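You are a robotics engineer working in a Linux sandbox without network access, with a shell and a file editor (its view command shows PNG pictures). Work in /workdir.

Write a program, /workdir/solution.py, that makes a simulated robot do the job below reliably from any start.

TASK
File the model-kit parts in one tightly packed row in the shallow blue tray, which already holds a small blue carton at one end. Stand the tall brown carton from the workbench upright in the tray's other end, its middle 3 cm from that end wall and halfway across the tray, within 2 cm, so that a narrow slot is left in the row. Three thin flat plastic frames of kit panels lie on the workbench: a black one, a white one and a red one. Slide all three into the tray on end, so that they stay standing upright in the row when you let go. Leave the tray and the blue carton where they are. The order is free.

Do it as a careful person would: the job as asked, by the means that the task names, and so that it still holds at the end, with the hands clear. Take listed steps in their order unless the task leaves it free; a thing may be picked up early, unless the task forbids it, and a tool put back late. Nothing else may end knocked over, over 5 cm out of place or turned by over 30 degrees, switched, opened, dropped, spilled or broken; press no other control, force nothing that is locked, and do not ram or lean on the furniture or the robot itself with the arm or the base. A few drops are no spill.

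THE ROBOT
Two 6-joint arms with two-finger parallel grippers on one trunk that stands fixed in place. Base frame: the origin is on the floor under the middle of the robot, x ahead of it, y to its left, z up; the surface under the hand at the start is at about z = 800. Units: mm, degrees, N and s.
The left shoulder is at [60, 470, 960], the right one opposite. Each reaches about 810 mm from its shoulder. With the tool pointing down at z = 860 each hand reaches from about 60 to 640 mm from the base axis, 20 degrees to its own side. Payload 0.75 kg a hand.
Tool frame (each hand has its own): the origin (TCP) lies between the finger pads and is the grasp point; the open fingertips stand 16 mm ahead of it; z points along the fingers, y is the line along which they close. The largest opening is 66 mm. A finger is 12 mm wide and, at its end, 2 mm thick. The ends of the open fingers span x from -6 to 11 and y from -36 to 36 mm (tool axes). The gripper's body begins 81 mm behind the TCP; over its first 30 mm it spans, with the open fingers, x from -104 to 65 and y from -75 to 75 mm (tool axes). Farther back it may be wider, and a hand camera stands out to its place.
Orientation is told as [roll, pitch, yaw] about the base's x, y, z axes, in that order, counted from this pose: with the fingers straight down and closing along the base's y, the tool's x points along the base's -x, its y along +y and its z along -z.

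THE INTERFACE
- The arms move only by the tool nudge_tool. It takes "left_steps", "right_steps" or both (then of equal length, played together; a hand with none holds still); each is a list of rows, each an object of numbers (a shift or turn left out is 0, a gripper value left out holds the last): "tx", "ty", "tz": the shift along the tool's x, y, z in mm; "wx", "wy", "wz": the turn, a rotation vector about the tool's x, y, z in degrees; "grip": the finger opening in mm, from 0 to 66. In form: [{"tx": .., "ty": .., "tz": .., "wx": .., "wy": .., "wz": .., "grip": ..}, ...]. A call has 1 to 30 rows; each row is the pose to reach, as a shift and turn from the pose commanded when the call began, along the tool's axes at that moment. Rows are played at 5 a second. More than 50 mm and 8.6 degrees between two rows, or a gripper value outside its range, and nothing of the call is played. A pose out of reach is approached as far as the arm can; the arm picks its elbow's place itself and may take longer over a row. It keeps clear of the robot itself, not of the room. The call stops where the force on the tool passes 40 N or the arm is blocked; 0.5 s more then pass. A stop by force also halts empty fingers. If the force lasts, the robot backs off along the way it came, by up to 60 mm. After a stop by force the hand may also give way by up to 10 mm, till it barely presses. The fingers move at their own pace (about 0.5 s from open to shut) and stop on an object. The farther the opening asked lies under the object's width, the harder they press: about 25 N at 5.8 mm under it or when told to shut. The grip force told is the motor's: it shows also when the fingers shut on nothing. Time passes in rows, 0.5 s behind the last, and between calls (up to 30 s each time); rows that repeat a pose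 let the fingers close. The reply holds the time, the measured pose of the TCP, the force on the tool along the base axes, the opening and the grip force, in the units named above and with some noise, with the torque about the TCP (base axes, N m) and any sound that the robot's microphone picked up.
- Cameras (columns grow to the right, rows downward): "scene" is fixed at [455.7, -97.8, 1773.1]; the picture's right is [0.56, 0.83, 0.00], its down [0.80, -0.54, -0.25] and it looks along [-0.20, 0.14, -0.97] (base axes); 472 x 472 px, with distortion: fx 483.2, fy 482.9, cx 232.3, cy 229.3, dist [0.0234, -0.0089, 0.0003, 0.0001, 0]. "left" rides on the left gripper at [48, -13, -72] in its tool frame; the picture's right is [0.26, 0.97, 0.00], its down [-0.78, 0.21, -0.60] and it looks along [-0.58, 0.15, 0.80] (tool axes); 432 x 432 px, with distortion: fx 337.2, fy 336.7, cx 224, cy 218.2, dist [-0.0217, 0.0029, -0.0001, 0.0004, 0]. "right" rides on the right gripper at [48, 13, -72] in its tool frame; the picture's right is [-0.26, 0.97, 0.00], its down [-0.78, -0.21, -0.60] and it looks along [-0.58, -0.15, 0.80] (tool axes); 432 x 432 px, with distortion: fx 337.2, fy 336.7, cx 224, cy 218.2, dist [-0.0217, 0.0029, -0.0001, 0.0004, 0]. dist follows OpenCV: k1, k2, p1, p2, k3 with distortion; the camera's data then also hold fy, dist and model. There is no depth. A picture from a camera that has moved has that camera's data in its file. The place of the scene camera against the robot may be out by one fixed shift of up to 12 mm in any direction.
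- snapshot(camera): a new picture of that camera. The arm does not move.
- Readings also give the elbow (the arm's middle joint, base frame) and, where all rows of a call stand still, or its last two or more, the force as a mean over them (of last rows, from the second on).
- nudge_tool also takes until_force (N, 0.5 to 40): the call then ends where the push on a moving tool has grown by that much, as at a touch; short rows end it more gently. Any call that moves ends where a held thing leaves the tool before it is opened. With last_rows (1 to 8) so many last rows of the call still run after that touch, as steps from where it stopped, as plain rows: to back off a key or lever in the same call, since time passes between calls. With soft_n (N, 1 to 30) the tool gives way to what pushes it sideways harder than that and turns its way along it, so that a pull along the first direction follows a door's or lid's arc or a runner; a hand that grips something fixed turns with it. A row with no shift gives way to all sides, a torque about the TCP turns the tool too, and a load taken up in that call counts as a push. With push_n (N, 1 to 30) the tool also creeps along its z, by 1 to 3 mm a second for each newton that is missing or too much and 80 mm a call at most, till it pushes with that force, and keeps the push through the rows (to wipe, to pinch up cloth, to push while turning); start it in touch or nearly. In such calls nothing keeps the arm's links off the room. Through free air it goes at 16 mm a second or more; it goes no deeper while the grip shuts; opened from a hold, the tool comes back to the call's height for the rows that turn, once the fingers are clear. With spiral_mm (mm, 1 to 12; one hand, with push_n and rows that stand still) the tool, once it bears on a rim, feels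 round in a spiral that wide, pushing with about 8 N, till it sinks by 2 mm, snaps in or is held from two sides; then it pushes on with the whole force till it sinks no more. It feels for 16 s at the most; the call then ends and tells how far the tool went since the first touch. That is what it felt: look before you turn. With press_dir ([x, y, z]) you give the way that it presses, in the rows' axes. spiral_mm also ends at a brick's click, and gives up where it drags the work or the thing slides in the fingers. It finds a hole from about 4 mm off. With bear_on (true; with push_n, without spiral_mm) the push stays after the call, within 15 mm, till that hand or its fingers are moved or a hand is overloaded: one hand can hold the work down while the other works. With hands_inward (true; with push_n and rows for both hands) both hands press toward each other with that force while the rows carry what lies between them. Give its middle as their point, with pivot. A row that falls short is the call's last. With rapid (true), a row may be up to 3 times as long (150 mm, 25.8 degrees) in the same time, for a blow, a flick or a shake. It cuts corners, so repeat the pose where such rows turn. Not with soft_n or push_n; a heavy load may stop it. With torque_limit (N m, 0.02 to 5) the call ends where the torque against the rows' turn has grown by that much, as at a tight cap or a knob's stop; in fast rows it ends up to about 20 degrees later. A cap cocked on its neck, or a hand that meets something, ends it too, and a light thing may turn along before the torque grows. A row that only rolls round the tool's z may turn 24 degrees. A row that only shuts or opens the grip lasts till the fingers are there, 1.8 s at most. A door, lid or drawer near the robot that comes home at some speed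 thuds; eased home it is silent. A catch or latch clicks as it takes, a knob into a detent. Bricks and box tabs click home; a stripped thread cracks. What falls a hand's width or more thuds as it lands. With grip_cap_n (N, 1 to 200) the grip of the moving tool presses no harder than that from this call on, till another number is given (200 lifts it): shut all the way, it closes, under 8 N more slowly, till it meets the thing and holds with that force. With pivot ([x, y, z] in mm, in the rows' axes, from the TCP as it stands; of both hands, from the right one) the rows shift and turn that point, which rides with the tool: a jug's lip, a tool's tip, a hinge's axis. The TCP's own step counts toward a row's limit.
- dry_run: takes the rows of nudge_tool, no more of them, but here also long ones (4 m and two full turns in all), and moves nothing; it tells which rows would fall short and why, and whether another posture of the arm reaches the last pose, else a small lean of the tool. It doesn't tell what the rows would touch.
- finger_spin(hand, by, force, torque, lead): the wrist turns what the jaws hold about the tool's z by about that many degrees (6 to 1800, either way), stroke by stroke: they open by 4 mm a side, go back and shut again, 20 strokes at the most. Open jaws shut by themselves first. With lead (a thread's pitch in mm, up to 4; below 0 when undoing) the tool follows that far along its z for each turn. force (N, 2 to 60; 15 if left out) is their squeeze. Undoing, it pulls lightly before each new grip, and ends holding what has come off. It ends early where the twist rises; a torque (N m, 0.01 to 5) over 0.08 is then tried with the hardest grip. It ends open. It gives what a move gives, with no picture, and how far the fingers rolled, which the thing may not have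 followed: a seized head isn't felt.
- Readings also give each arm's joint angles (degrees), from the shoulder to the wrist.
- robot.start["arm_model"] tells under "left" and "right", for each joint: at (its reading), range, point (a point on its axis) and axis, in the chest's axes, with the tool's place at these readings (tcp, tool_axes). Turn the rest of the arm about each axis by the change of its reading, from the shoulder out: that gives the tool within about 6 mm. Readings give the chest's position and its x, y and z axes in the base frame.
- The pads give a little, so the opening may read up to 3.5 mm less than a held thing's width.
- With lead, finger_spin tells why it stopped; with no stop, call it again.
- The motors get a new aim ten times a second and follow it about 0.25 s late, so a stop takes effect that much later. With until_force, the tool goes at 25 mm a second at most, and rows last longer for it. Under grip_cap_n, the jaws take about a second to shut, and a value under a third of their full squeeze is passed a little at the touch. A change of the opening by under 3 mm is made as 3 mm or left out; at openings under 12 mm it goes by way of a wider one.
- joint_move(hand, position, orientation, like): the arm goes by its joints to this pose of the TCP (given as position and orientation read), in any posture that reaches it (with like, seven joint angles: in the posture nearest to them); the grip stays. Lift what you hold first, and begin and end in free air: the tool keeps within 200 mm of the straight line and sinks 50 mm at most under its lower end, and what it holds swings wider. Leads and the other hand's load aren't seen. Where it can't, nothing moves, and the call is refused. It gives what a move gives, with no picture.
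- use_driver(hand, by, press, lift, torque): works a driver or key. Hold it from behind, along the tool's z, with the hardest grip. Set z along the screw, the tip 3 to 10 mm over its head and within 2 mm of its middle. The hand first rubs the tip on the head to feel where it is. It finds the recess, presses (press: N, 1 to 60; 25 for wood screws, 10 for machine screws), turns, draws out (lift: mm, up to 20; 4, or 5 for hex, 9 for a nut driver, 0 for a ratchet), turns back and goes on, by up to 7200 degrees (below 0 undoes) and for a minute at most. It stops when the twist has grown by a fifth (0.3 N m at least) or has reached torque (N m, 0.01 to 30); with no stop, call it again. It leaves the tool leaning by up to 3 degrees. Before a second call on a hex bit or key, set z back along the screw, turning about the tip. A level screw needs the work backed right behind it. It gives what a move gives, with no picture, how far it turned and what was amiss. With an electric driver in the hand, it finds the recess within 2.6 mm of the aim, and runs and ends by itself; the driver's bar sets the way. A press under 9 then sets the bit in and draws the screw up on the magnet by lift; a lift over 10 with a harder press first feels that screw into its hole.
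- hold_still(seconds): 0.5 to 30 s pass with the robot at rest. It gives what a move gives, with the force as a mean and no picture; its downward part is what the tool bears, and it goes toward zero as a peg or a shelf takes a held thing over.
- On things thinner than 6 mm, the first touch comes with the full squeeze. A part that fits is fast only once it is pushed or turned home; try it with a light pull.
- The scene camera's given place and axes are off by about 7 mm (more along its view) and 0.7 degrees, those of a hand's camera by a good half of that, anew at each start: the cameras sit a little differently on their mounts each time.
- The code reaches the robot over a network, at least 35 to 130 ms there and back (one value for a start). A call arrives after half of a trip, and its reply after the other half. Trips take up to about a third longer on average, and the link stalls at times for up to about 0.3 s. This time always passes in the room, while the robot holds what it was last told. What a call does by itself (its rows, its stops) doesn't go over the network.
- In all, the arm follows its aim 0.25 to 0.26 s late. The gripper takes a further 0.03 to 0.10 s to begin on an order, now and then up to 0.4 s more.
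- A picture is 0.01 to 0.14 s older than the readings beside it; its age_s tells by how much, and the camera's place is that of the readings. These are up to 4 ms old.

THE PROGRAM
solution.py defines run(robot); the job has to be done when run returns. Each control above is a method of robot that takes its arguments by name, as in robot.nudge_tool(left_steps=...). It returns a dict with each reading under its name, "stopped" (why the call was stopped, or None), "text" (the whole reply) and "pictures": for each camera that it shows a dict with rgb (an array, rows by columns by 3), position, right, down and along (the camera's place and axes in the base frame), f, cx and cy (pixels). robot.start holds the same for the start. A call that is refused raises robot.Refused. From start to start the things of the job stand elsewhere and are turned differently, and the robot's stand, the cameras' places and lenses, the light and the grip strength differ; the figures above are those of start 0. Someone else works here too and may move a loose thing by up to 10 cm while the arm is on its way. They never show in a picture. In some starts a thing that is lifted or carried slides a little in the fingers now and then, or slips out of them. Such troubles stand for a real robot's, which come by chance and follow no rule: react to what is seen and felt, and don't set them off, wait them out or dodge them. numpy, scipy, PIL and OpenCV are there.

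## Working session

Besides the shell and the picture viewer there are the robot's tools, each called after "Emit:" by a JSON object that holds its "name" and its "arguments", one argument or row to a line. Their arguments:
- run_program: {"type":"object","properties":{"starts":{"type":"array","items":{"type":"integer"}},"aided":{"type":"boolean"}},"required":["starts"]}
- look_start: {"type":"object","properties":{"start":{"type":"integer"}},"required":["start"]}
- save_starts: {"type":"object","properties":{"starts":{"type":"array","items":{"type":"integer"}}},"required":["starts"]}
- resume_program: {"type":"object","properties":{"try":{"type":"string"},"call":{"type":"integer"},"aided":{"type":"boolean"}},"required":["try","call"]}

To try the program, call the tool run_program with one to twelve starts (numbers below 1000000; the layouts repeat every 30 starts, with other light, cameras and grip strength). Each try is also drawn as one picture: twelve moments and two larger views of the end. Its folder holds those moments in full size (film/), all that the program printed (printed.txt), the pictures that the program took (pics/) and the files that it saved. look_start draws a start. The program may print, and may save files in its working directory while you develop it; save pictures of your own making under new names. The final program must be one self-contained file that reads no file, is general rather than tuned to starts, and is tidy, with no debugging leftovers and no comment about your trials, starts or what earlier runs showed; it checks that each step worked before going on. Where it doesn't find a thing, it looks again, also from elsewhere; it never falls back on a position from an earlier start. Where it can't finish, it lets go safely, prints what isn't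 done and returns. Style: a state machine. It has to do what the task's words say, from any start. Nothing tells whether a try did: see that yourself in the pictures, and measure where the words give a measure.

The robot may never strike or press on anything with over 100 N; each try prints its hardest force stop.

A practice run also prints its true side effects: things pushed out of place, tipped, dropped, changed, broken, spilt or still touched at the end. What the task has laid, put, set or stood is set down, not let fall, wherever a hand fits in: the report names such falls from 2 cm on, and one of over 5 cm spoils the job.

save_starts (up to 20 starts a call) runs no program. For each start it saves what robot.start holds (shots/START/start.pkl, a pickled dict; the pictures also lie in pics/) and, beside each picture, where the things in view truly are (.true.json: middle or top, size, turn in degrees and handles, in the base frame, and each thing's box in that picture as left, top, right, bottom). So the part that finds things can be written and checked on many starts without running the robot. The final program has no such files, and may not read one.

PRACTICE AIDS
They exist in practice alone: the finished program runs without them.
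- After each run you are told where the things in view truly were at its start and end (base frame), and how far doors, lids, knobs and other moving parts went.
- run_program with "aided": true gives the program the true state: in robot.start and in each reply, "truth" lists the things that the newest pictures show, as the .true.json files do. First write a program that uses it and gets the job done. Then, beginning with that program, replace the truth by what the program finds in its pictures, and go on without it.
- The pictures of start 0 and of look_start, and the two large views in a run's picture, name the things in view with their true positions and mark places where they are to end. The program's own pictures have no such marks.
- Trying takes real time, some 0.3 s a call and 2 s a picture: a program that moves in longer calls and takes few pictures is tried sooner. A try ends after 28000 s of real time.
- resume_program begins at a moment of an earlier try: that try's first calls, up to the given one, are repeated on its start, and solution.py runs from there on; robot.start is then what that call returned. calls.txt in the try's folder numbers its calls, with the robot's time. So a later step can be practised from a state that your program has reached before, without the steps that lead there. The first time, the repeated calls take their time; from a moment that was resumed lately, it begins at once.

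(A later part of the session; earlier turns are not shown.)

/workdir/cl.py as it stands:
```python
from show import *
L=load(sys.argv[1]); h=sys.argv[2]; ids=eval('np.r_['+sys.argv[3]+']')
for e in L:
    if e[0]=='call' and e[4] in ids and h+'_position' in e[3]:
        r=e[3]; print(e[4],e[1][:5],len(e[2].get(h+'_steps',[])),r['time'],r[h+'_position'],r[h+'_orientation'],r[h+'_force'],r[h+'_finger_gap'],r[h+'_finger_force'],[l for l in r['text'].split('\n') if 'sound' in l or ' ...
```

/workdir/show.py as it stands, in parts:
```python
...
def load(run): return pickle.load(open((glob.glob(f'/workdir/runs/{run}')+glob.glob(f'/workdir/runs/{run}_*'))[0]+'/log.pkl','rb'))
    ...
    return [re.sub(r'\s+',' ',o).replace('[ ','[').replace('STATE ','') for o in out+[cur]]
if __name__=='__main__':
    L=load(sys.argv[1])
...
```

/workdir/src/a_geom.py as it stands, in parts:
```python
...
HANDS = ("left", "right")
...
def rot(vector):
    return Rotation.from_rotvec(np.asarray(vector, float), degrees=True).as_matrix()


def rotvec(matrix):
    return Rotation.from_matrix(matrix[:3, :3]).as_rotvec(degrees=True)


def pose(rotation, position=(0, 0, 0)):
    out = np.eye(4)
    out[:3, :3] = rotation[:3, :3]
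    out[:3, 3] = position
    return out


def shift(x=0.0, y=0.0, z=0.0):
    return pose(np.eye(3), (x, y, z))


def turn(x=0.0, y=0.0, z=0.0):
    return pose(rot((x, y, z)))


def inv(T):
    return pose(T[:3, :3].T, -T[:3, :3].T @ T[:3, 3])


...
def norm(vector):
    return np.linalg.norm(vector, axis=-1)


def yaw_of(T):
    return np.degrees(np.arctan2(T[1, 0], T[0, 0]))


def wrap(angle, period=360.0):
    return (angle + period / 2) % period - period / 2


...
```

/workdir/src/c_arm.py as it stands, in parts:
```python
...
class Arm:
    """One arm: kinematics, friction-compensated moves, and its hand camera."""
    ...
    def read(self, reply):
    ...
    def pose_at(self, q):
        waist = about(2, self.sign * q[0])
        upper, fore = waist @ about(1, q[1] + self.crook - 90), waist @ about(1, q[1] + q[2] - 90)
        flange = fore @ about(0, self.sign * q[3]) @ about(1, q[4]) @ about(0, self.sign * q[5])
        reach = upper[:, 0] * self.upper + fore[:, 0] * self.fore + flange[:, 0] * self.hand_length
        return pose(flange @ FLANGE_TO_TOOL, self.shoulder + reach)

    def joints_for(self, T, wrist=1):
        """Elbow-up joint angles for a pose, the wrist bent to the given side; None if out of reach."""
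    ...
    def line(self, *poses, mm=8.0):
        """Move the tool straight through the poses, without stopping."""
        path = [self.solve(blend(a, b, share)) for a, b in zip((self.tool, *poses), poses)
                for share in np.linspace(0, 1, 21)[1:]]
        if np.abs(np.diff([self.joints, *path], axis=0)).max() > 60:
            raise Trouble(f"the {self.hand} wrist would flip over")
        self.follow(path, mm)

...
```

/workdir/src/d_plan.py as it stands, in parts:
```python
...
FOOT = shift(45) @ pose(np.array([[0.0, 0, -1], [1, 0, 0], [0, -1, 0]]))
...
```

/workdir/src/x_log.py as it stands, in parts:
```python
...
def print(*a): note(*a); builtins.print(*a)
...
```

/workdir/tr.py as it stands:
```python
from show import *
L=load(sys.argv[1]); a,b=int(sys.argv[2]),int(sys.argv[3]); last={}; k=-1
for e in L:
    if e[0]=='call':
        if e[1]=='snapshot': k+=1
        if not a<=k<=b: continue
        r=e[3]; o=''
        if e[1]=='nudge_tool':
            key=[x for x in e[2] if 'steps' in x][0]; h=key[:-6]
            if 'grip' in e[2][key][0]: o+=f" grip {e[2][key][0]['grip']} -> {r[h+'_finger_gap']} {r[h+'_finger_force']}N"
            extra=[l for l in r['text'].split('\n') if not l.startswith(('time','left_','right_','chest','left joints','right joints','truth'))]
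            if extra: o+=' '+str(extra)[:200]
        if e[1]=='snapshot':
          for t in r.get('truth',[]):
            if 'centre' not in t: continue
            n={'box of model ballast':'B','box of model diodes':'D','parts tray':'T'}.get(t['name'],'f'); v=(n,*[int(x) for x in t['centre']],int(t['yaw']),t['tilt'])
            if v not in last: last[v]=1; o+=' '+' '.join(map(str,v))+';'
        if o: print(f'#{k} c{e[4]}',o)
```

```bash
cd /workdir && export OMP_NUM_THREADS=1 && python3 show.py 012_start2 t42:50 | cut -c1-260; python3 show.py 012_start2 | grep "not see" | cut -c1-130;  python3 show.py 012_start9 | grep "not see" | cut -c1-130; python3 cl.py 012_start1 left 254:264; python3 cl.py 012_start2 left 30:58 | cut -c1-150 | head -30
```

```text
#42 c194 <white 0.88 0.85> | hold [1.4 -0.4 -0.7 -0.3 -0.2 -0.5] 54.20 <blue 0.97 0.97> | [-4. -0.5 -1.3] [-0.6 17.7 3.4] | foot [8.8 -10.8 121.8 -5.9 -1.3 -0.5] [13.3 9.4 -2. ]
#43 c198 <white 0.88 0.79> | hold [1.3 -0.4 -0.7 -0.3 -0.1 -0.5] 54.20 <blue 0.79 0.85> | [-0. 16.9 2.7] | foot [0.5 -10.7 87.8 0.5 0. 0.3] [1.9 4. 5.8]
#44 c202 <white 0.87 0.77> | hold [1.3 -0.4 -0.7 -0.3 -0.1 -0.5] 54.20 <blue 0.88 0.97> | [0.2 12.2 2.4] | foot [2.2 -9.6 80.5 0. -0.3 -0.3] [4. 0.2 4.2]
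#45 c208 <white 0.83 0.73> | hold [1.3 -0.4 -0.7 -0.3 -0.2 -0.5] 54.20 <blue 0.83 0.97> | [-0.1 12.5 1.7] | foot [1.2 4.2 81.4 0. -0.3 -0.3] [0.7 0.3 4.6]
#46 c214 <white 0.49 0.25> | hold [2.2 6. -1.1 -0.4 0.4 -0.5] 54.20 <blue 0.78 0.95> | [-0.2 11.1 1.5] | foot [7.2 3.2 63.2 0.3 -0.1 0.3] [1.4 1.9 6.3]
#47 c222 <white 0.46 0.31> | hold [4.2 5.4 -3.3 0.3 0.6 1.3] 54.40 <blue 0.53 0.90> | FILE_FRAME: the right camera does not see the tray one where it was | RECOVER | LAY_DOWN
#48 c227 <white 0.43 0.39> | hold [1.2 6.5 -3. 0.5 3.1 2. ] 54.40 | down [0.3 1.7 0.2 -0.3 -0.4 -0.1] | SURVEY
#49 c236 | white [307 121 59] 0.99 0.91 | red [320 345 51] 0.98 0.93 | PLAN | step white right FILE_FRAME 0.97 29 None | GRASP
#47 c222 <white 0.46 0.31> | hold [4.2 5.4 -3.3 0.3 0.6 1.3] 54.40 <blue 0.53 0.90> | FILE_FRAME: the right camera does not see th
#56 c263 <white 0.47 0.33> | hold [0.8 5.1 -3.6 2.5 4.4 4. ] 54.40 <blue 0.36 0.75> | FILE_FRAME: the right camera does not see th
#66 c309 <white 0.87 0.84> | hold [4. -0.7 0. -0.7 -0. -0.8] 54.40 <blue 0.30 0.59> | FILE_FRAME: the right camera does not see th
#82 c382 <white 0.79 0.90> | hold [2.3 -0.3 -0.4 -0. -0.2 -0.4] 54.40 <blue 0.35 0.60> | FILE_FRAME: the right camera does not see
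#91 c432 <white 0.87 0.84> | hold [2.3 0.2 0.1 -0.3 -0.4 0.2] 54.20 <blue 0.37 0.62> | FILE_FRAME: the right camera does not see t
#108 c514 <white 0.80 0.88> | hold [1.3 -0. -0.1 0.5 -0.3 0.1] 54.40 <blue 0.39 0.64> | FILE_FRAME: the right camera does not see 
#119 c573 <white 0.86 0.80> | hold [-1.7 0. -0.5 -0. 0.2 0. ] 54.40 <blue 0.38 0.55> | FILE_FRAME: the right camera does not see t
#137 c655 <white 0.82 0.86> | hold [-0.2 0.2 -0.5 -0. 0. 0.4] 54.40 <blue 0.40 0.59> | FILE_FRAME: the right camera does not see t
#30 c127 <white 0.11 0.05> | GRASP: the left camera does not see the white one where it was | RECOVER | SURVEY
#46 c192 <red 0.84 1.00> | hold [0.1 -0.2 -0.7 -0. -0.1 -0.3] 54.30 <blue 0.52 0.94> | FILE_FRAME: the right camera does not see t
#56 c236 <red 0.87 0.98> | hold [2.1 -0.3 -0.6 -0.1 -0.1 -0.4] 54.30 <blue 0.54 0.91> | FILE_FRAME: the right camera does not see 
#88 c377 <red 0.89 0.99> | hold [3.3 -0.1 0. 0.5 -0.7 -0.1] 54.30 <blue 0.54 0.95> | FILE_FRAME: the right camera does not see the
254 hold_ 0 343.5 [299.6, 174.6, 842.6] [-1.5, -3.0, 56.2] [-7.3, 11.3, -1.0] 54.5 8.8 []
256 nudge 4 345.8 [299.3, 172.9, 823.6] [-1.7, -2.8, 56.3] [3.7, -2.9, 5.6] 54.5 9.1 []
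257 nudge 2 346.7 [298.2, 174.2, 818.4] [-1.7, -2.8, 56.3] [3.1, -2.9, 5.8] 54.5 9.3 []
258 nudge 2 347.7 [298.3, 173.5, 817.2] [-1.9, -3.1, 56.3] [-10.3, 13.9, 10.9] 54.5 8.9 []
259 nudge 2 348.7 [299.3, 173.2, 816.7] [-2.0, -2.5, 56.2] [-12.4, 12.4, 17.4] 54.1 8.5 []
260 nudge 2 349.6 [300.9, 171.0, 816.6] [-2.1, -2.5, 56.2] [-15.1, 17.4, 22.4] 54.1 8.3 []
261 nudge 2 350.4 [298.5, 172.4, 817.3] [-1.5, -2.6, 56.2] [6.8, -4.8, -1.2] 63.7 1.5 []
262 nudge 7 352.4 [296.8, 173.6, 861.1] [-1.6, -2.3, 55.9] [-0.7, 2.5, -9.4] 61.4 0.0 []
263 nudge 20 357.0 [360.9, 538.5, 1086.1] [-1.1, -6.8, 24.1] [-0.5, -0.7, -10.2] 61.4 0.1 []
30 nudge 2 49.1 [410.4, 166.1, 888.8] [-0.1, -24.8, 0.7] [2.7, -3.3, 7.8] 48.4 15.5 []
31 nudge 6 50.9 [409.4, 166.5, 923.8] [0.0, -24.3, 1.3] [-0.1, 0.0, -11.3] 48.4 15.2 []
32 nudge 9 53.3 [401.6, -17.7, 933.4] [0.1, -24.5, 0.7] [-13.2, 26.9, -5.0] 48.4 15.1 []
33 hold_ 0 54.4 [401.7, -17.8, 933.3] [0.1, -24.5, 0.7] [-13.8, 28.0, -5.3] 48.4 14.7 []
35 nudge 2 56.2 [399.0, -19.6, 923.4] [1.2, -24.5, 0.2] [-5.3, 11.5, -1.1] 48.4 15.3 []
36 nudge 1 57.0 [398.8, -18.1, 923.5] [1.5, -24.5, 0.2] [9.1, -22.1, -1.6] 48.4 14.6 []
37 nudge 1 57.8 [399.2, -17.8, 928.5] [1.0, -24.4, 0.0] [15.5, -31.9, 1.1] 48.4 14.6 []
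38 hold_ 0 59.1 [399.1, -17.8, 928.7] [1.0, -24.4, 0.0] [15.1, -31.3, 1.4] 48.4 15.2 []
40 nudge 2 60.7 [399.4, -18.8, 918.2] [1.2, -24.2, 0.0] [0.1, 0.7, 4.1] 48.4 15.5 []
41 nudge 1 61.5 [399.0, -18.2, 917.4] [1.1, -24.5, 0.1] [12.5, -20.0, -3.3] 48.4 15.7 []
42 nudge 1 62.3 [397.0, -18.9, 923.1] [0.7, -24.2, 0.0] [-1.0, 1.4, -10.0] 48.4 14.7 []
43 nudge 1 63.0 [397.9, -18.9, 919.4] [0.4, -24.7, 0.5] [4.0, -10.3, 5.4] 48.4 15.1 []
44 hold_ 0 64.1 [398.3, -18.7, 918.9] [0.5, -24.9, 0.4] [-5.8, 8.6, 0.1] 48.4 15.2 []
46 nudge 3 65.8 [399.2, -17.4, 901.7] [1.4, -24.2, 0.3] [-11.1, 20.3, -2.1] 48.4 14.9 []
47 nudge 1 66.7 [398.6, -17.0, 910.4] [0.5, -24.5, 0.5] [12.9, -25.2, -1.9] 48.4 14.9 []
48 nudge 1 67.5 [397.7, -16.6, 908.5] [0.7, -24.1, 0.5] [-13.9, 26.3, -3.2] 48.4 14.9 []
49 nudge 1 68.3 [397.9, -19.4, 906.6] [0.9, -24.6, 0.1] [-12.7, 26.6, -2.9] 48.4 15.1 []
50 hold_ 0 69.4 [397.9, -19.4, 906.6] [0.9, -24.6, 0.1] [-11.5, 23.5, -2.3] 48.4 14.6 []
52 nudge 14 73.5 [400.6, -12.4, 894.8] [0.2, -24.9, 0.5] [10.6, -21.9, -2.8] 48.4 15.3 []
53 nudge 2 74.5 [401.9, -12.0, 892.7] [0.2, -25.2, 0.6] [3.5, -8.5, 12.1] 48.4 15.0 []
54 nudge 2 75.5 [402.5, -12.7, 892.5] [-0.1, -25.3, 0.7] [4.5, -8.2, 12.8] 48.4 15.7 []
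55 nudge 2 76.5 [402.7, -12.9, 892.4] [-0.2, -25.4, 0.7] [-1.7, 5.4, 11.4] 48.4 15.4 []
56 hold_ 0 77.6 [402.6, -12.9, 892.4] [-0.2, -25.4, 0.7] [-2.1, 4.8, 11.3] 48.4 15.0 []
```

```bash
cd /workdir && export OMP_NUM_THREADS=1 && cat > t_joint.py <<'E'
from show import *
from scipy.optimize import least_squares
class R: pass
for run in sys.argv[1:]:
    L=load(run); r=R(); r.start=L[0][3]; arms={h:Arm(r,h) for h in HANDS}; D={h:[] for h in HANDS}; st=None
    for e in L:
        if e[0]=='state':
            st=e[1]
            for h,a in zip(HANDS,e[3]['arms']): arms[h].mount=a['mount']
        if e[0]=='call' and 'left_position' in e[3]:
            for a in arms.values(): a.read(e[3])
        if e[0]=='call' and e[1]=='snapshot': cam=e[2]['camera']; tr=e[3]['truth']
        if e[0]=='fit' and cam!='scene' and e[10]>0.8:
            a=arms[cam]
            if e[3]=='FRAME' and (a.gap<60 or st!='GRASP'): continue
            if e[3]=='BROWN' and st!='GRASP': continue
            key={'TRAY':'parts tray','BROWN':'ballast','FRAME':'sprue'}[e[3]]
            c=[t for t in tr if key in t['name'] and 'centre' in t and norm(np.array(t['centre'][:2])-e[9][:2,3])<30]
            if not c: continue
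            T=shift(*c[0]['centre'][:2],801.3 if e[3]=='FRAME' else 800)@turn(z=yaw_of(e[9])+wrap(c[0]['yaw']-yaw_of(e[9]),90))
            D[cam].append((a.joints.copy(),T@inv(e[9])@e[2]@inv(a.mount),st+e[3][0],a.reading))
    for h in HANDS:
        a=arms[h]
        def res(p):
            o=[]
            for q,T,_,rd in D[h]:
                M=a.pose_at(q+p[:6])@turn(*p[6:9]); o.append(np.r_[T[:3,3]-M[:3,3],rotvec(T@inv(M))])
            return np.array(o)
        f=least_squares(lambda p:np.r_[(res(p)/(1.5,1.5,1.5,.5,.5,.5)).ravel(),p[6:]/.5],np.zeros(9),loss='soft_l1')
        E=res(f.x); print(run,h,len(E),f.x,'raw',np.sqrt((res(0*f.x)**2).mean(0)),'res',np.sqrt((E**2).mean(0)))
        if h=='right':
            for k in sorted({d[2] for d in D[h]}): m=[d[2]==k for d in D[h]]; print('    ',k,sum(m),E[m].mean(0),E[m].std(0))
E
python3 t_joint.py 012_start{0,1,3,4,9}; python3 show.py 012_start2 '20,42,43,45,46,47' 1.0; cp m1.png m2.png; python3 show.py 012_start9 '44,45,46,56' 1.0
```

```text
012_start0 left 13 [-0.7 -0.7  0.7  2.8 -0.7 -1.3  0.  -0.1 -0. ] raw [4.2 1.6 0.9 1.9 1.1 1. ] res [0.8 0.7 1.  0.1 0.3 0.2]
012_start0 right 50 [-0.5  0.5 -0.6  0.6  1.2  4.1 -0.2 -0.6  0. ] raw [2.4 2.7 2.6 0.7 3.8 2.9] res [0.8 1.5 0.9 0.6 0.3 0.3]
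     FILE_FRAMET 27 [-0.1  0.9  0.3 -0.4 -0.1 -0.1] [0.4 1.3 0.5 0.6 0.1 0.3]
     GRASPF 14 [ 0.1 -1.2 -0.4 -0.2 -0.4 -0. ] [1.4 0.7 1.4 0.1 0.3 0.3]
     GRASPT 2 [ 0.2 -0.5  0.7  0.4  0.1 -0.2] [0.  0.1 0.  0.  0.1 0. ]
     INSPECTT 1 [ 0.1 -0.2  0.4  0.4  0.1 -0.2] [0. 0. 0. 0. 0. 0.]
     STAND_CARTONT 6 [ 0.4 -1.3 -0.2  0.9  0.1  0. ] [0.1 0.3 0.2 0.1 0.1 0.2]
012_start1 left 13 [-1.8  0.6 -0.9  3.   2.4 -0.2 -0.1 -0.   0. ] raw [1.5 7.7 1.7 1.  3.1 3.3] res [1.1 2.8 0.5 0.2 0.3 0.1]
012_start1 right 47 [ 0.1  1.  -1.6 -1.9  2.7 -1.1 -0.1 -0.2  0. ] raw [5.1 4.3 2.3 1.4 1.  3.6] res [0.6 1.3 0.7 0.5 0.2 0.5]
     FILE_FRAMET 27 [ 0.5  0.8  0.3 -0.3  0.1  0.1] [0.4 0.9 0.3 0.5 0.1 0.2]
     GRASPF 12 [-0.3 -1.8  0.1 -0.2  0.2  0.8] [0.6 0.5 1.1 0.4 0.2 0.5]
     GRASPT 1 [ 0.2  0.6 -0.1 -0.2  0.1 -0.4] [0. 0. 0. 0. 0. 0.]
     INSPECTT 1 [ 0.4  0.9  0.7 -0.2  0.1 -0.4] [0. 0. 0. 0. 0. 0.]
     STAND_CARTONT 6 [ 0.5 -0.2 -0.9  0.3  0.3 -0.1] [0.2 0.3 0.2 0.2 0.  0.2]
012_start3 left 16 [ 1.6 -0.5  1.1 -2.3 -2.1 -0.1 -0.1 -0.3  0. ] raw [4.2 6.5 1.7 0.6 2.8 3. ] res [2.4 2.  0.9 0.4 0.5 0.3]
012_start3 right 50 [-0.4  0.6 -0.8 -0.1  1.8 -1.6  0.  -0.   0. ] raw [1.1 2.6 2.4 0.9 0.7 1.8] res [0.6 0.9 0.6 0.4 0.1 0.3]
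     FILE_FRAMET 28 [ 0.   0.3  0.3 -0.1  0.   0. ] [0.4 0.5 0.6 0.5 0.2 0.3]
     GRASPF 12 [ 0.2 -1.3 -0.3  0.  -0.1  0.2] [1.  0.7 0.2 0.1 0.1 0.4]
     GRASPT 3 [ 0.1  0.   0.1 -0.   0.1 -0.2] [0.1 0.1 0.1 0.  0.  0. ]
     INSPECTT 1 [-0.2  0.   0.1 -0.1  0.1 -0.2] [0. 0. 0. 0. 0. 0.]
     STAND_CARTONT 6 [ 0.  -0.8 -0.7  0.6  0.1 -0.2] [0.1 0.4 0.1 0.2 0.  0.1]
012_start4 left 12 [ 2.5  0.   0.3 -4.7 -1.6  3.5 -0.3 -0.1 -0. ] raw [1.8 5.8 2.4 2.  3.3 2. ] res [2.  1.8 1.2 0.3 0.3 0.1]
012_start4 right 45 [-0.1 -0.5  0.8  2.3 -1.3  2.9  0.5 -0.4  0. ] raw [3.9 3.7 3.4 1.6 3.  3.7] res [0.7 3.2 0.7 1.2 0.3 0.4]
     FILE_FRAMET 25 [-0.1  1.9  0.1 -0.6 -0.2  0.1] [0.4 3.7 0.4 1.3 0.2 0.3]
     GRASPF 12 [-0.4 -0.8 -0.9 -0.  -0.3 -0.5] [1.  0.2 0.4 0.3 0.1 0.3]
     GRASPT 1 [-0.3 -1.1  1.   0.4 -0.  -0.5] [0. 0. 0. 0. 0. 0.]
     INSPECTT 1 [-0.4 -1.4  0.8  0.3 -0.2 -0.6] [0. 0. 0. 0. 0. 0.]
     STAND_CARTONT 6 [ 0.3 -2.   0.3  0.9  0.1 -0.4] [0.2 0.3 0.2 0.2 0.  0.1]
012_start9 left 8 [ 2.1 -0.   0.4 -4.1 -1.7  1.2 -0.1 -0.2  0. ] raw [ 6.7 12.8  3.4  1.5  3.5  3.3] res [0.8 0.7 0.5 0.4 0.3 0.4]
012_start9 right 48 [-1.4 -1.5  2.4  5.9 -2.5 -0.1  0.7 -0.6  0. ] raw [6.9 4.  7.3 3.6 2.9 4.5] res [1.6 3.7 1.2 1.2 0.6 0.4]
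     FILE_FRAMET 7 [-1.1  6.4  0.5 -2.4 -1.1 -0.3] [1.8 3.4 0.4 1.3 0.8 0.2]
     GRASPF 33 [-0.4 -1.5 -0.6 -0.2 -0.2 -0.3] [1.5 2.2 1.1 0.7 0.1 0.3]
     GRASPT 1 [ 1.  -1.8  2.   0.4 -0.4 -0.1] [0. 0. 0. 0. 0. 0.]
     INSPECTT 1 [ 0.9 -2.   1.3  0.3 -0.5 -0. ] [0. 0. 0. 0. 0. 0.]
     STAND_CARTONT 6 [ 1.  -2.9  1.1  0.9 -0.4 -0.2] [0.4 0.3 0.2 0.2 0.1 0.4]
```

View /workdir/m2.png

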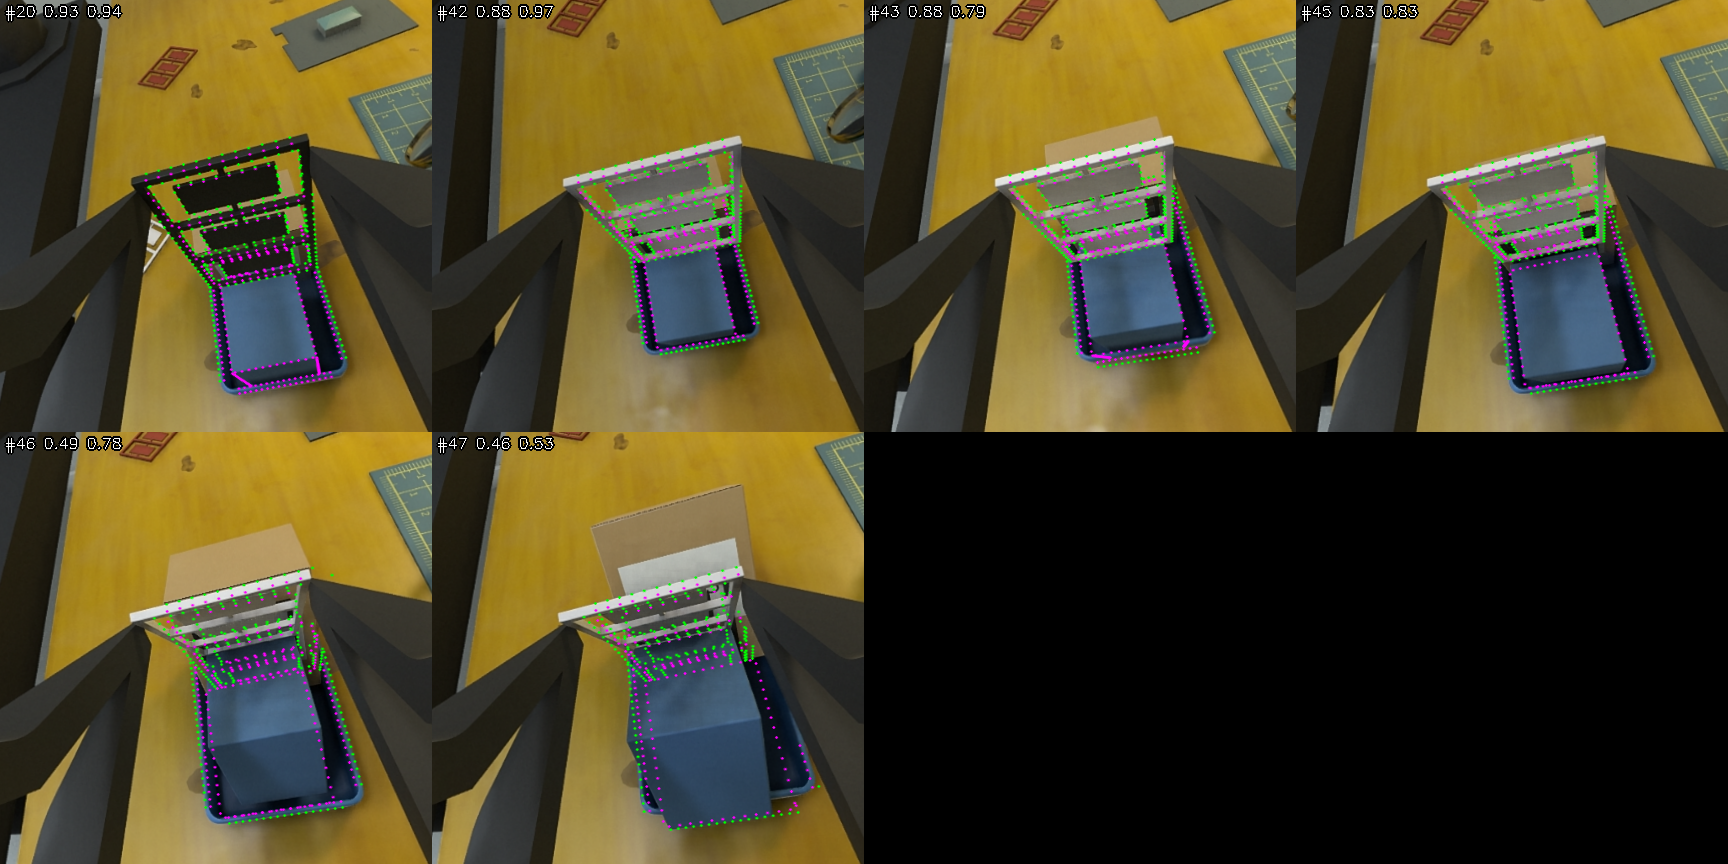

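View /workdir/m1.png

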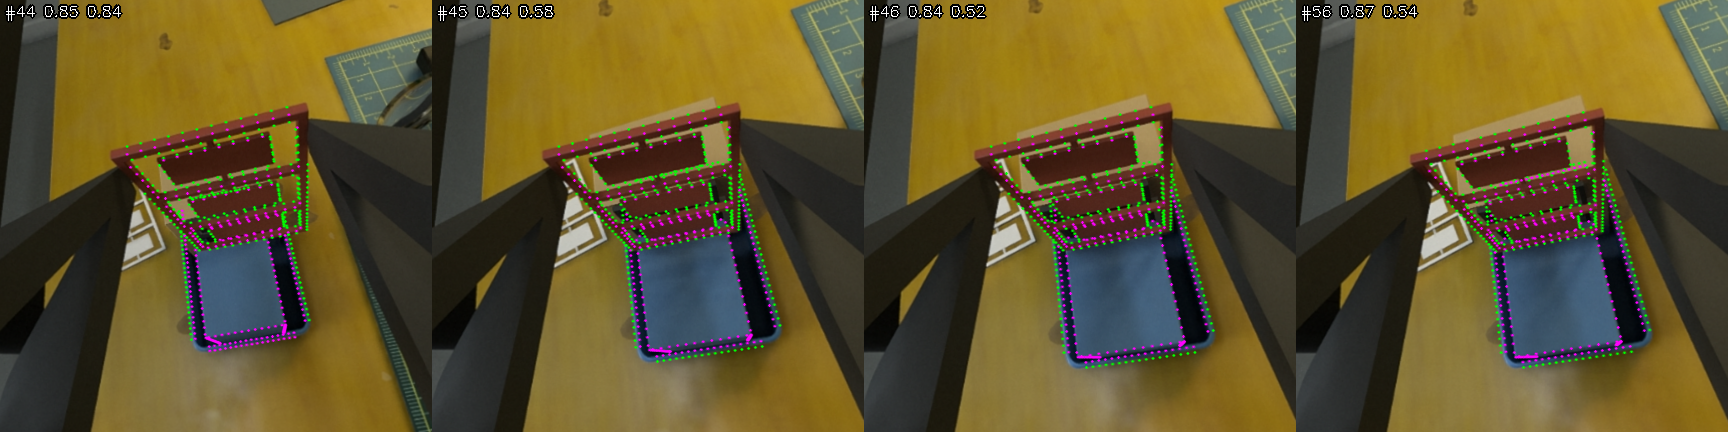

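```bash
cd /workdir && export OMP_NUM_THREADS=1 && python3 show.py 012_start9 t58:88 | grep -E "touch|step|hold" | cut -c1-175; python3 tr.py 012_start9 0 60 | grep -E " [DT] " | cut -c1-150; echo; python3 tr.py 012_start3 50 100 | grep -E "849" | cut -c1-150;  python3 tr.py 012_start4 20 60 | grep -E "849" | cut -c1-150; python3 show.py 012_start3 t2:14 | cut -c1-200
```

```text
#58 c249 | white [333 -23 105] 0.99 0.95 | red [314 181 61] 0.98 0.99 | PLAN | step red right FILE_FRAME 0.97 29 None | GRASP
#63 c268 <red 0.92 1.00> | [-18. 5.7 3.9] | touch [2.3 -1.3 0.8 0.1 -0.4 -0.2] 0.48 [-0.1 1.6 8.3] STOP 270 stopped in row 5 (right hand): the held thing left the tool; the co
#64 c275 | white [333 -23 105] 0.99 0.95 | red [312 182 62] 0.99 1.00 | PLAN | step red right FILE_FRAME 0.96 29 None | GRASP
#68 c289 <red 0.91 1.00> | [-18.3 5.5 3.9] | touch [-0.7 0.5 0.6 0. -0.3 -0.5] 0.42 [2.4 8.9 10.5] STOP 291 stopped in row 5 (right hand): the held thing left the tool; the co
#69 c296 | white [333 -23 105] 0.99 0.95 | red [310 181 61] 0.99 0.99 | PLAN | step red right FILE_FRAME 0.97 29 None | GRASP
#73 c312 <red 0.91 1.00> | [-18.2 5.4 3.6] | touch [1. 0.7 0.5 -0.1 -0.1 0.1] 0.45 [2.1 2.8 4.6] STOP 314 stopped in row 5 (right hand): the held thing left the tool; the comm
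#74 c319 | white [333 -23 105] 0.99 0.95 | red [306 180 61] 0.99 0.97 | PLAN | step red right FILE_FRAME 0.97 29 None | GRASP
#78 c335 <red 0.92 1.00> | [-18.1 5.5 3.9] | touch [1.1 -3.2 0.7 -0.2 -0.3 -0.4] 0.56 [2.5 6.3 6.1]
#79 c339 <red 0.89 1.00> | hold [-0.9 -0.3 -0.8 -0. 0.3 -0.4] 54.30 | FILE_FRAME STOP 340 stopped in row 5 (right hand): the held thing left the tool; the commanded pose is no
#80 c345 | white [333 -23 105] 0.99 0.95 | red [321 167 67] 0.98 1.00 | PLAN | step red right FILE_FRAME 0.97 29 None | GRASP
#84 c360 <red 0.92 1.00> | [-17. 5.7 4.9] | touch [-1.4 -0.8 0.3 0.1 0.3 -0.4] 0.49 [0.1 3.2 13.9]
#85 c364 <red 0.89 1.00> | hold [3.1 -0.1 0.1 0.4 -0.7 -0.1] 54.30 | FILE_FRAME
#86 c368 <red 0.84 0.98> | hold [3.4 -0.1 0. 0.5 -0.8 -0.1] 54.30 <blue 0.82 0.96> | [2.9 -1.2 -4. ] [-8.9 3.3 14.5] | foot [12.4 -18.6 126.5 -1.2 -4.6 -0.9] [15.9 8.9 -2.2]
#87 c374 <red 0.91 0.99> | hold [3.3 -0.1 -0. 0.5 -0.7 -0.1] 54.30 <blue 0.70 0.94> | [-6.7 1.6 12.7] | foot [5.5 -11.2 89.4 0.3 -0.4 -0.7] [-11. -4.1 2.2]
#1 c7  D 450 -130 839 -90 0; T 450 -100 812 -90 0;
#10 c48  B 453 -61 849 -1 0; D 451 -128 839 -90 0; T 452 -98 812 -91 0;
#23 c97  f 453 -99 910 -1 94; D 453 -128 839 -91 0;
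#24 c102  f 454 -97 890 -1 93; D 454 -128 839 -93 0;
#25 c109  f 453 -97 853 -1 92; D 454 -129 839 -92 0;

#50 c226  B 404 -11 849 0 0; f 400 -44 849 1 97; f 290 168 801 -1 0; f 367 264 801 59 0; T 401 -48 812 -90 0; D 401 -78 839 -90 0;
#55 c248  f 400 -38 849 0 90; f 401 -43 924 180 90;
#59 c274  f 398 -37 849 0 90; f 404 -41 849 179 90; D 400 -78 839 -90 0; T 400 -47 812 -90 0;
#60 c278  f 404 -44 849 179 94;
#82 c371  B 404 -9 849 0 0; f 399 -35 849 0 90; f 406 -38 849 180 90; f 400 -41 849 0 90; D 401 -76 839 -91 0; T 401 -46 812 -90 0;
#83 c375  f 401 -35 849 0 90; f 412 -38 849 180 90; f 400 -44 849 0 93;
#20 c84  B 402 36 849 0 0; f 263 -79 828 -172 0; f 282 238 801 158 0; f 294 361 801 135 0; D 401 -30 839 -90 0; T 401 0 812 -90 0;
#28 c127  B 402 37 849 0 0; f 402 9 849 -1 90; D 400 -30 839 -90 0;
#29 c131  f 402 4 849 -1 97;
#46 c198  f 395 7 849 -4 90; f 401 -3 924 -1 93;
#48 c209  f 395 8 849 -3 90; f 400 -1 908 -1 93; D 401 -30 839 -91 0;
#49 c214  f 395 8 849 -2 90; f 402 0 885 -1 93; D 401 -31 839 -91 0;
#50 c221  f 395 9 849 -1 90; f 402 2 852 -1 92;
#51 c226  f 395 11 849 0 90; f 401 7 849 -1 89;
#52 c230  f 390 10 849 -1 90; f 401 3 849 -1 95;
#2 c11 <blue 0.93 0.84> | [0.6 -0.7 1.2] [0.4 0. 2.1]
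#3 c15 <brown 0.94 1.00> | [0.4 -3.4 -3.6] [-5.3 -1.8 0.1]
#4 c18 <brown 0.87 1.00> | [-7.3 -4.5 1.4] | miss [-1.3 -1. 20.3 1.2 -0.8 -1.2]
#5 c22 <brown 0.93 1.00> | [-4.9 -3.5 1.9] | miss [-0.1 -0.9 0.6 -1.4 1.9 1. ]
#6 c25 <brown 0.88 1.00> | [-4.4 -3.6 1.3] | miss [-0.6 -0.9 0.6 -0.3 0. -0. ] STOP 28 stopped in row 6 (left hand): the held thing left the tool; the commanded pose is now the measured one | GRASP: t
#7 c35 | white [249 135 158] 0.99 0.97 | red [367 267 148] 0.99 0.96 | black [280 -354 125] 0.99 0.63 | brown [403 158 -1] 0.90 0.77 | PLAN | step brown left STAND_CARTON 1.00 25 [401 -13 0] | GRASP
#8 c39 <blue 0.94 0.85> | [0.7 -0.7 1.2] [0.2 -0. 2.5]
#9 c43 <brown 0.90 1.00> | [0.4 -3.3 -3.8] [-5.2 -2. -0. ]
#10 c46 <brown 0.28 0.83> | GRASP: the left camera does not see the brown one where it was | RECOVER | SURVEY
#11 c53 | white [249 135 158] 0.99 0.95 | red [367 267 148] 0.99 0.96 | black [280 -354 125] 0.99 0.64 | brown [472 133 -2] 0.91 1.00 | PLAN | step brown left STAND_CARTON 1.00 25 [401 -13 0] | GRASP
#12 c57 <blue 0.94 0.84> | [0.7 -0.8 1. ] [0.1 0.1 2.3]
#13 c61 <brown 0.95 1.00> | [0.7 -3.3 -2.7] [-3.2 -3.3 -0.2]
```

```bash
cd /workdir && export OMP_NUM_THREADS=1 && python3 cl.py 012_start9 right 266:271,287:292,310:315,333:341; python3 - <<'E'
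from show import *
for run in sorted(glob.glob('runs/012*'))+['runs/009_start0','runs/008_start0','runs/007_start0']:
    L=load(run[5:]); o=[]; 
    for e in L:
        if e[0]=='call' and e[1]=='nudge_tool':
            key=[x for x in e[2] if 'steps' in x][0]; h=key[:-6]; r=e[3]; g=e[2][key][0].get('grip')
            if g==0: t0=r['time']; o.append(f"{h[0]}{r[h+'_finger_gap']}/{r[h+'_finger_force']}")
            if r['stopped'] and 'held' in r['stopped']: o[-1]+=f" SLIP(+{r['time']-t0:.0f}s z{r[h+'_position'][2]:.0f} gap{r[h+'_finger_gap']})"
    print(run[5:],' '.join(o))
E
python3 show.py 012_start9 '63,68,78,79' 1.1
```

```text
266 nudge 3 413.6 [315.0, 141.4, 813.8] [-5.6, -28.7, 67.1] [0.7, 2.0, 7.9] 66.0 0.0 []
267 hold_ 0 414.6 [315.1, 141.4, 813.8] [-5.6, -28.7, 67.1] [-0.1, 1.6, 8.3] 66.0 0.0 []
269 nudge 2 416.5 [314.4, 142.0, 814.0] [-5.7, -28.7, 67.3] [-2.3, -3.9, 6.6] 54.3 9.6 []
270 nudge 5 418.9 [313.2, 144.9, 844.3] [-4.9, -29.2, 67.0] [3.7, 11.2, 1.2] 24.0 0.1 []
287 nudge 3 451.1 [311.1, 140.7, 813.8] [-5.6, -28.5, 67.1] [3.0, 8.9, 11.6] 65.7 0.3 []
288 hold_ 0 452.1 [311.1, 140.8, 813.7] [-5.6, -28.6, 67.1] [2.4, 8.9, 10.5] 65.7 0.1 []
290 nudge 2 454.0 [311.0, 141.0, 813.8] [-5.7, -28.5, 67.2] [-1.2, -7.7, 7.7] 54.6 8.8 []
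291 nudge 5 456.1 [310.3, 140.3, 840.5] [-5.6, -28.9, 67.2] [2.1, 6.4, 1.1] 42.9 0.0 []
310 nudge 4 490.5 [309.7, 141.4, 814.1] [-5.8, -28.4, 67.1] [1.3, 2.8, 5.7] 66.0 0.0 []
311 hold_ 0 491.5 [309.7, 141.4, 814.1] [-5.8, -28.4, 67.1] [2.1, 2.8, 4.6] 66.0 0.1 []
313 nudge 2 493.4 [308.8, 142.2, 814.2] [-5.7, -28.7, 66.7] [1.3, -0.8, 4.6] 54.3 9.9 []
314 nudge 5 495.8 [307.7, 145.7, 850.7] [-5.1, -29.4, 66.8] [-0.8, -0.9, -0.4] 28.8 0.1 []
333 nudge 4 530.3 [308.3, 139.0, 813.9] [-5.8, -28.5, 67.3] [3.5, 6.6, 6.9] 65.7 0.0 []
334 hold_ 0 531.4 [308.3, 139.0, 813.9] [-5.8, -28.5, 67.3] [2.5, 6.3, 6.1] 65.7 0.1 []
336 nudge 2 533.2 [304.8, 141.2, 814.0] [-5.7, -28.7, 67.4] [-7.3, -18.4, 4.5] 54.3 9.8 []
337 nudge 5 534.8 [304.4, 140.9, 845.6] [-5.9, -29.0, 68.0] [-0.7, -2.1, -8.7] 54.3 9.9 []
338 hold_ 0 535.9 [304.4, 140.8, 845.6] [-5.9, -29.0, 68.0] [-0.9, -1.6, -8.0] 54.3 10.1 []
340 nudge 20 539.5 [339.4, 121.7, 889.4] [6.3, -29.8, 49.2] [2.1, 5.2, 0.7] 18.9 0.0 []
012_start0 l48.4/14.3 r54.6/8.9 SLIP(+6s z857 gap16.3) r54.6/9.1 l54.3/8.1 r54.3/9.1 l54.3/8.7 r54.3/8.5
012_start1 l48.5/15.2 r54.5/8.2 l54.5/8.2 r54.5/8.6 l54.5/9.7 r54.5/8.3
012_start2 l48.4/15.5 r62.2/7.4 r54.2/8.5 l54.4/9.0 r54.2/7.9 r54.4/9.9 r54.4/9.1 l54.4/9.2 r54.4/8.2 r54.2/9.8 l54.6/8.0 r54.4/8.0 r54.4/8.8 l54.4/8.9 r54.2/9.6
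012_start3 l48.4/14.9 SLIP(+2s z926 gap24.4) l48.4/15.1 r54.4/7.7 l54.4/8.3 r54.4/9.0 l54.4/8.5 r54.4/10.1
012_start4 l48.6/14.4 r54.3/9.0 l54.5/8.9 r54.3/8.7 l54.5/9.5 r54.3/8.8
012_start9 l48.6/14.7 r54.3/10.0 l54.3/10.2 r54.3/10.0 r54.3/9.6 r54.3/9.6 SLIP(+2s z844 gap24.0) r54.6/8.8 SLIP(+2s z840 gap42.9) r54.3/9.9 SLIP(+2s z851 gap28.8) r54.3/9.8 SLIP(+6s z889 gap18.9) r54.3/9.7
009_start0 l48.6/14.6 r54.6/8.9 l54.3/9.4 r54.3/9.2 SLIP(+6s z895 gap24.2) r54.3/9.4 l54.6/9.8 r54.3/9.2 SLIP(+25s z948 gap38.9)Traceback (most recent call last):
  File "<stdin>", line 3, in <module>
  File "/workdir/show.py", line 3, in load
    def load(run): return pickle.load(open((glob.glob(f'/workdir/runs/{run}')+glob.glob(f'/workdir/runs/{run}_*'))[0]+'/log.pkl','rb'))
                                      ~~~~^^^^^^^^^^^^^^^^^^^^^^^^^^^^^^^^^^^^^^^^^^^^^^^^^^^^^^^^^^^^^^^^^^^^^^^^^^^^^^^^^^^^^^^^^^^^
FileNotFoundError: [Errno 2] No such file or directory: '/workdir/runs/008_start0/log.pkl'
```

View /workdir/m1.png

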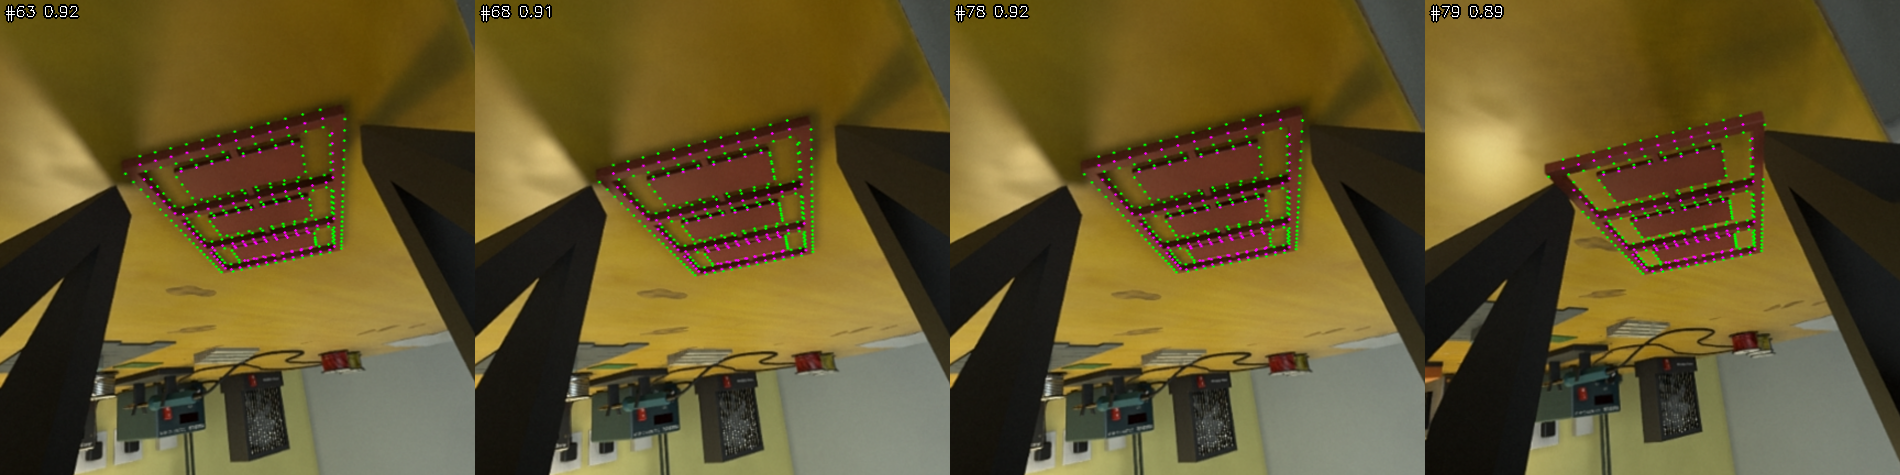

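```bash
cd /workdir && export OMP_NUM_THREADS=1 && cat > t_wob.py <<'E'
from show import *
class R: pass
for run in sys.argv[1:]:
    L=load(run); r=R(); r.start=L[0][3]; a=Arm(r,'right'); st=None; o=[]
    for e in L:
        if e[0]=='state':
            if o: print(run,' '.join(o))
            st=e[1]; o=[]; hold=e[3]['hold']; y0=None
        if st=='FILE_FRAME' and e[0]=='call' and e[1]=='nudge_tool':
            a.read(e[3]); f=a.reading@hold@FOOT
            if f[2,3]<897 and a.gap<56: o.append('%.1f,%.1f,%d'%(f[0,3]%50 if f[0,3]%50<25 else f[0,3]%50-50,wrap(f[1,3],50),f[2,3]-800))
        if st=='FILE_FRAME' and e[0]=='call' and e[1]=='snapshot': o.append('|')
E
python3 t_wob.py 012_start{1,3}
```

```text
012_start1 | 6.6,-8.2,94 4.3,-8.4,92 | 8.8,-6.1,88 7.6,-4.7,88 5.8,-9.2,82 | 8.0,5.7,86 7.2,7.2,85 4.4,5.5,82 | 6.9,4.4,79 6.4,4.9,74 5.5,5.7,69 | 5.6,4.7,63 6.3,5.1,59 5.8,3.8,53 6.5,4.4,48 | 5.6,5.0,44 5.3,4.6,39 6.8,3.1,33 6.8,2.6,28 5.5,5.8,24 8.2,3.8,19 7.2,3.9,14 6.4,4.9,13 7.3,5.1,11 | 9.3,9.1,11 7.0,9.1,10 5.4,8.7,7 5.0,9.2,4 | |
012_start1 | 5.7,-11.4,87 7.1,-8.2,92 5.6,-6.6,94 5.0,-10.2,88 | 6.1,-7.7,81 | 9.5,1.7,82 6.0,5.0,82 | 5.0,4.8,75 4.7,4.3,68 | 4.5,4.5,61 4.9,4.3,55 9.7,1.1,49 6.7,2.7,46 | 6.4,2.0,37 5.8,2.8,32 6.5,3.5,26 7.3,0.4,19 8.4,1.8,13 5.6,3.8,10 | 10.4,6.7,12 6.3,6.5,8 7.4,5.7,5 | |
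012_start1 | 6.6,-10.3,87 5.9,-9.9,88 | 6.4,-8.1,79 | 11.2,3.0,81 5.8,3.5,81 | 9.5,0.0,71 | 9.3,1.1,62 8.3,2.6,54 5.3,2.3,43 | 5.1,0.7,31 8.9,-2.8,20 7.3,-3.4,8 | 10.5,2.0,11 7.8,1.3,5 | |
012_start3 -18.5,6.6,92 | 0.7,-22.8,87 | -0.8,-18.6,82 0.1,-18.4,79 | 1.5,-8.1,80 0.9,-6.1,80 | -0.5,-7.3,78 | 1.6,-7.8,81 -0.8,-6.1,80 | -0.8,-8.3,79 1.1,-6.3,81 2.0,-7.3,81 -0.1,-7.3,79 -1.0,-7.9,74 -0.2,-6.3,70 -0.8,-7.9,68 | 0.6,-8.3,62 -0.6,-7.5,56 -1.0,-8.0,48 -0.7,-7.1,43 | 0.1,-7.5,38 -0.4,-8.0,33 -1.2,-7.8,27 1.2,-5.9,24 1.9,-7.4,19 0.5,-7.2,14 -0.7,-7.3,9 | 0.7,0.7,8 -0.8,0.9,5 -1.8,0.6,1 | |
012_start3 | 3.5,-11.7,85 2.6,-10.0,85 -0.8,-8.1,87 3.1,-10.7,87 | 2.7,-8.4,82 0.6,-6.7,77 | 5.1,4.4,80 0.7,4.8,78 | 1.8,4.5,71 2.2,1.5,65 | 1.6,2.4,59 1.2,2.6,53 0.4,3.0,46 -1.4,2.5,41 | 0.7,2.8,35 -1.0,3.1,28 2.5,4.0,25 1.6,4.5,20 0.5,3.7,15 0.7,3.8,10 2.2,4.6,9 1.8,2.9,6 | 5.7,6.2,7 1.8,7.8,5 -0.3,8.1,3 2.3,5.9,0 | |
012_start3 | 0.3,-8.5,88 | 0.8,-5.6,82 1.1,-5.8,78 | 1.4,3.5,78 | 0.3,3.8,78 | -1.2,4.2,73 0.4,3.1,67 | -0.2,4.2,62 -1.2,3.1,55 1.1,2.7,50 0.6,2.8,44 -0.8,3.1,40 | -0.9,4.0,36 -0.9,2.7,31 1.4,1.7,24 -1.0,3.8,20 -1.0,3.6,14 -2.6,3.9,9 0.5,3.1,7 | 1.0,6.2,5 -2.9,4.8,1 -2.1,6.8,0 | |
```

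```bash
cd /workdir && export OMP_NUM_THREADS=1 && cat > t_fr.py <<'E'
from show import *
import matplotlib; matplotlib.use('Agg'); import matplotlib.pyplot as plt
E
python3 t_fr.py 2>&1 | tail -1; cat > t_fr.py <<'E'
from show import *
class R: pass
def trace(run,h='right',state='FILE_FRAME'):
    L=load(run); r=R(); r.start=L[0][3]; a=Arm(r,h); st=None; out=[]; C=a.reading
    for e in L:
        if e[0]=='state':
            st=e[1]
            if st==state: out.append([])
        if e[0]=='call' and e[1]=='nudge_tool' and h+'_steps' in e[2]:
            a.read(e[3]); w=e[2][h+'_steps'][-1]
            C=C@pose(rot([w.get(k,0) for k in ('wx','wy','wz')]),[w.get(k,0) for k in ('tx','ty','tz')])
            if e[3]['stopped']: C=a.reading
            q=a.joints; T=a.pose_at(q)
            J=np.array([np.r_[(a.pose_at(q+.01*u)-T)[:3,3]/1000,np.radians(rotvec(a.pose_at(q+.01*u)@inv(T)))]/np.radians(.01) for u in np.eye(6)])
            if st==state: out[-1].append(np.array([q,a.joints_for(C),J@np.r_[e[3][h+'_force'],e[3][h+'_torque']]]))
    return [np.array(o) for o in out]
if __name__=='__main__':
    im=np.full((900,1700,3),255,np.uint8)
    for c,(run,k) in enumerate((('012_start1',1),('012_start1',2),('012_start3',0),('012_start3',2))):
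        D=trace(run)[k][3:-2]
        for j in range(6):
            t=np.arange(len(D)); base=np.polyval(np.polyfit(t,D[:,0,j],2),t)*0
            s=D[:,1,j]-D[:,0,j]; dq=np.r_[0,np.diff(D[:,0,j])]; y0=75+150*j; x0=425*c+30; m=np.round((s.max()+s.min())/2,1); sc=40 if j==1 else 110
            cv2.putText(im,f'j{j} mid {m} tau {D[:,2,j].min():.1f}..{D[:,2,j].max():.1f}',(x0,y0-62),0,.4,(0,0,0))
            for g in (-.5,0,.5): cv2.line(im,(x0,int(y0-g*sc)),(x0+380,int(y0-g*sc)),(220,220,220))
            for i in t:
                col=(255,0,0) if dq[i]>.03 else (0,0,255) if dq[i]<-.03 else (130,130,130)
                cv2.circle(im,(x0+int(i*380/len(D)),int(y0-(s[i]-m)*sc)),int(2+4*min(abs(dq[i]),1)),col,-1)
    cv2.imwrite('m1.png',im[...,::-1])
E
python3 t_fr.py
```

```text
ModuleNotFoundError: No module named 'matplotlib'
```

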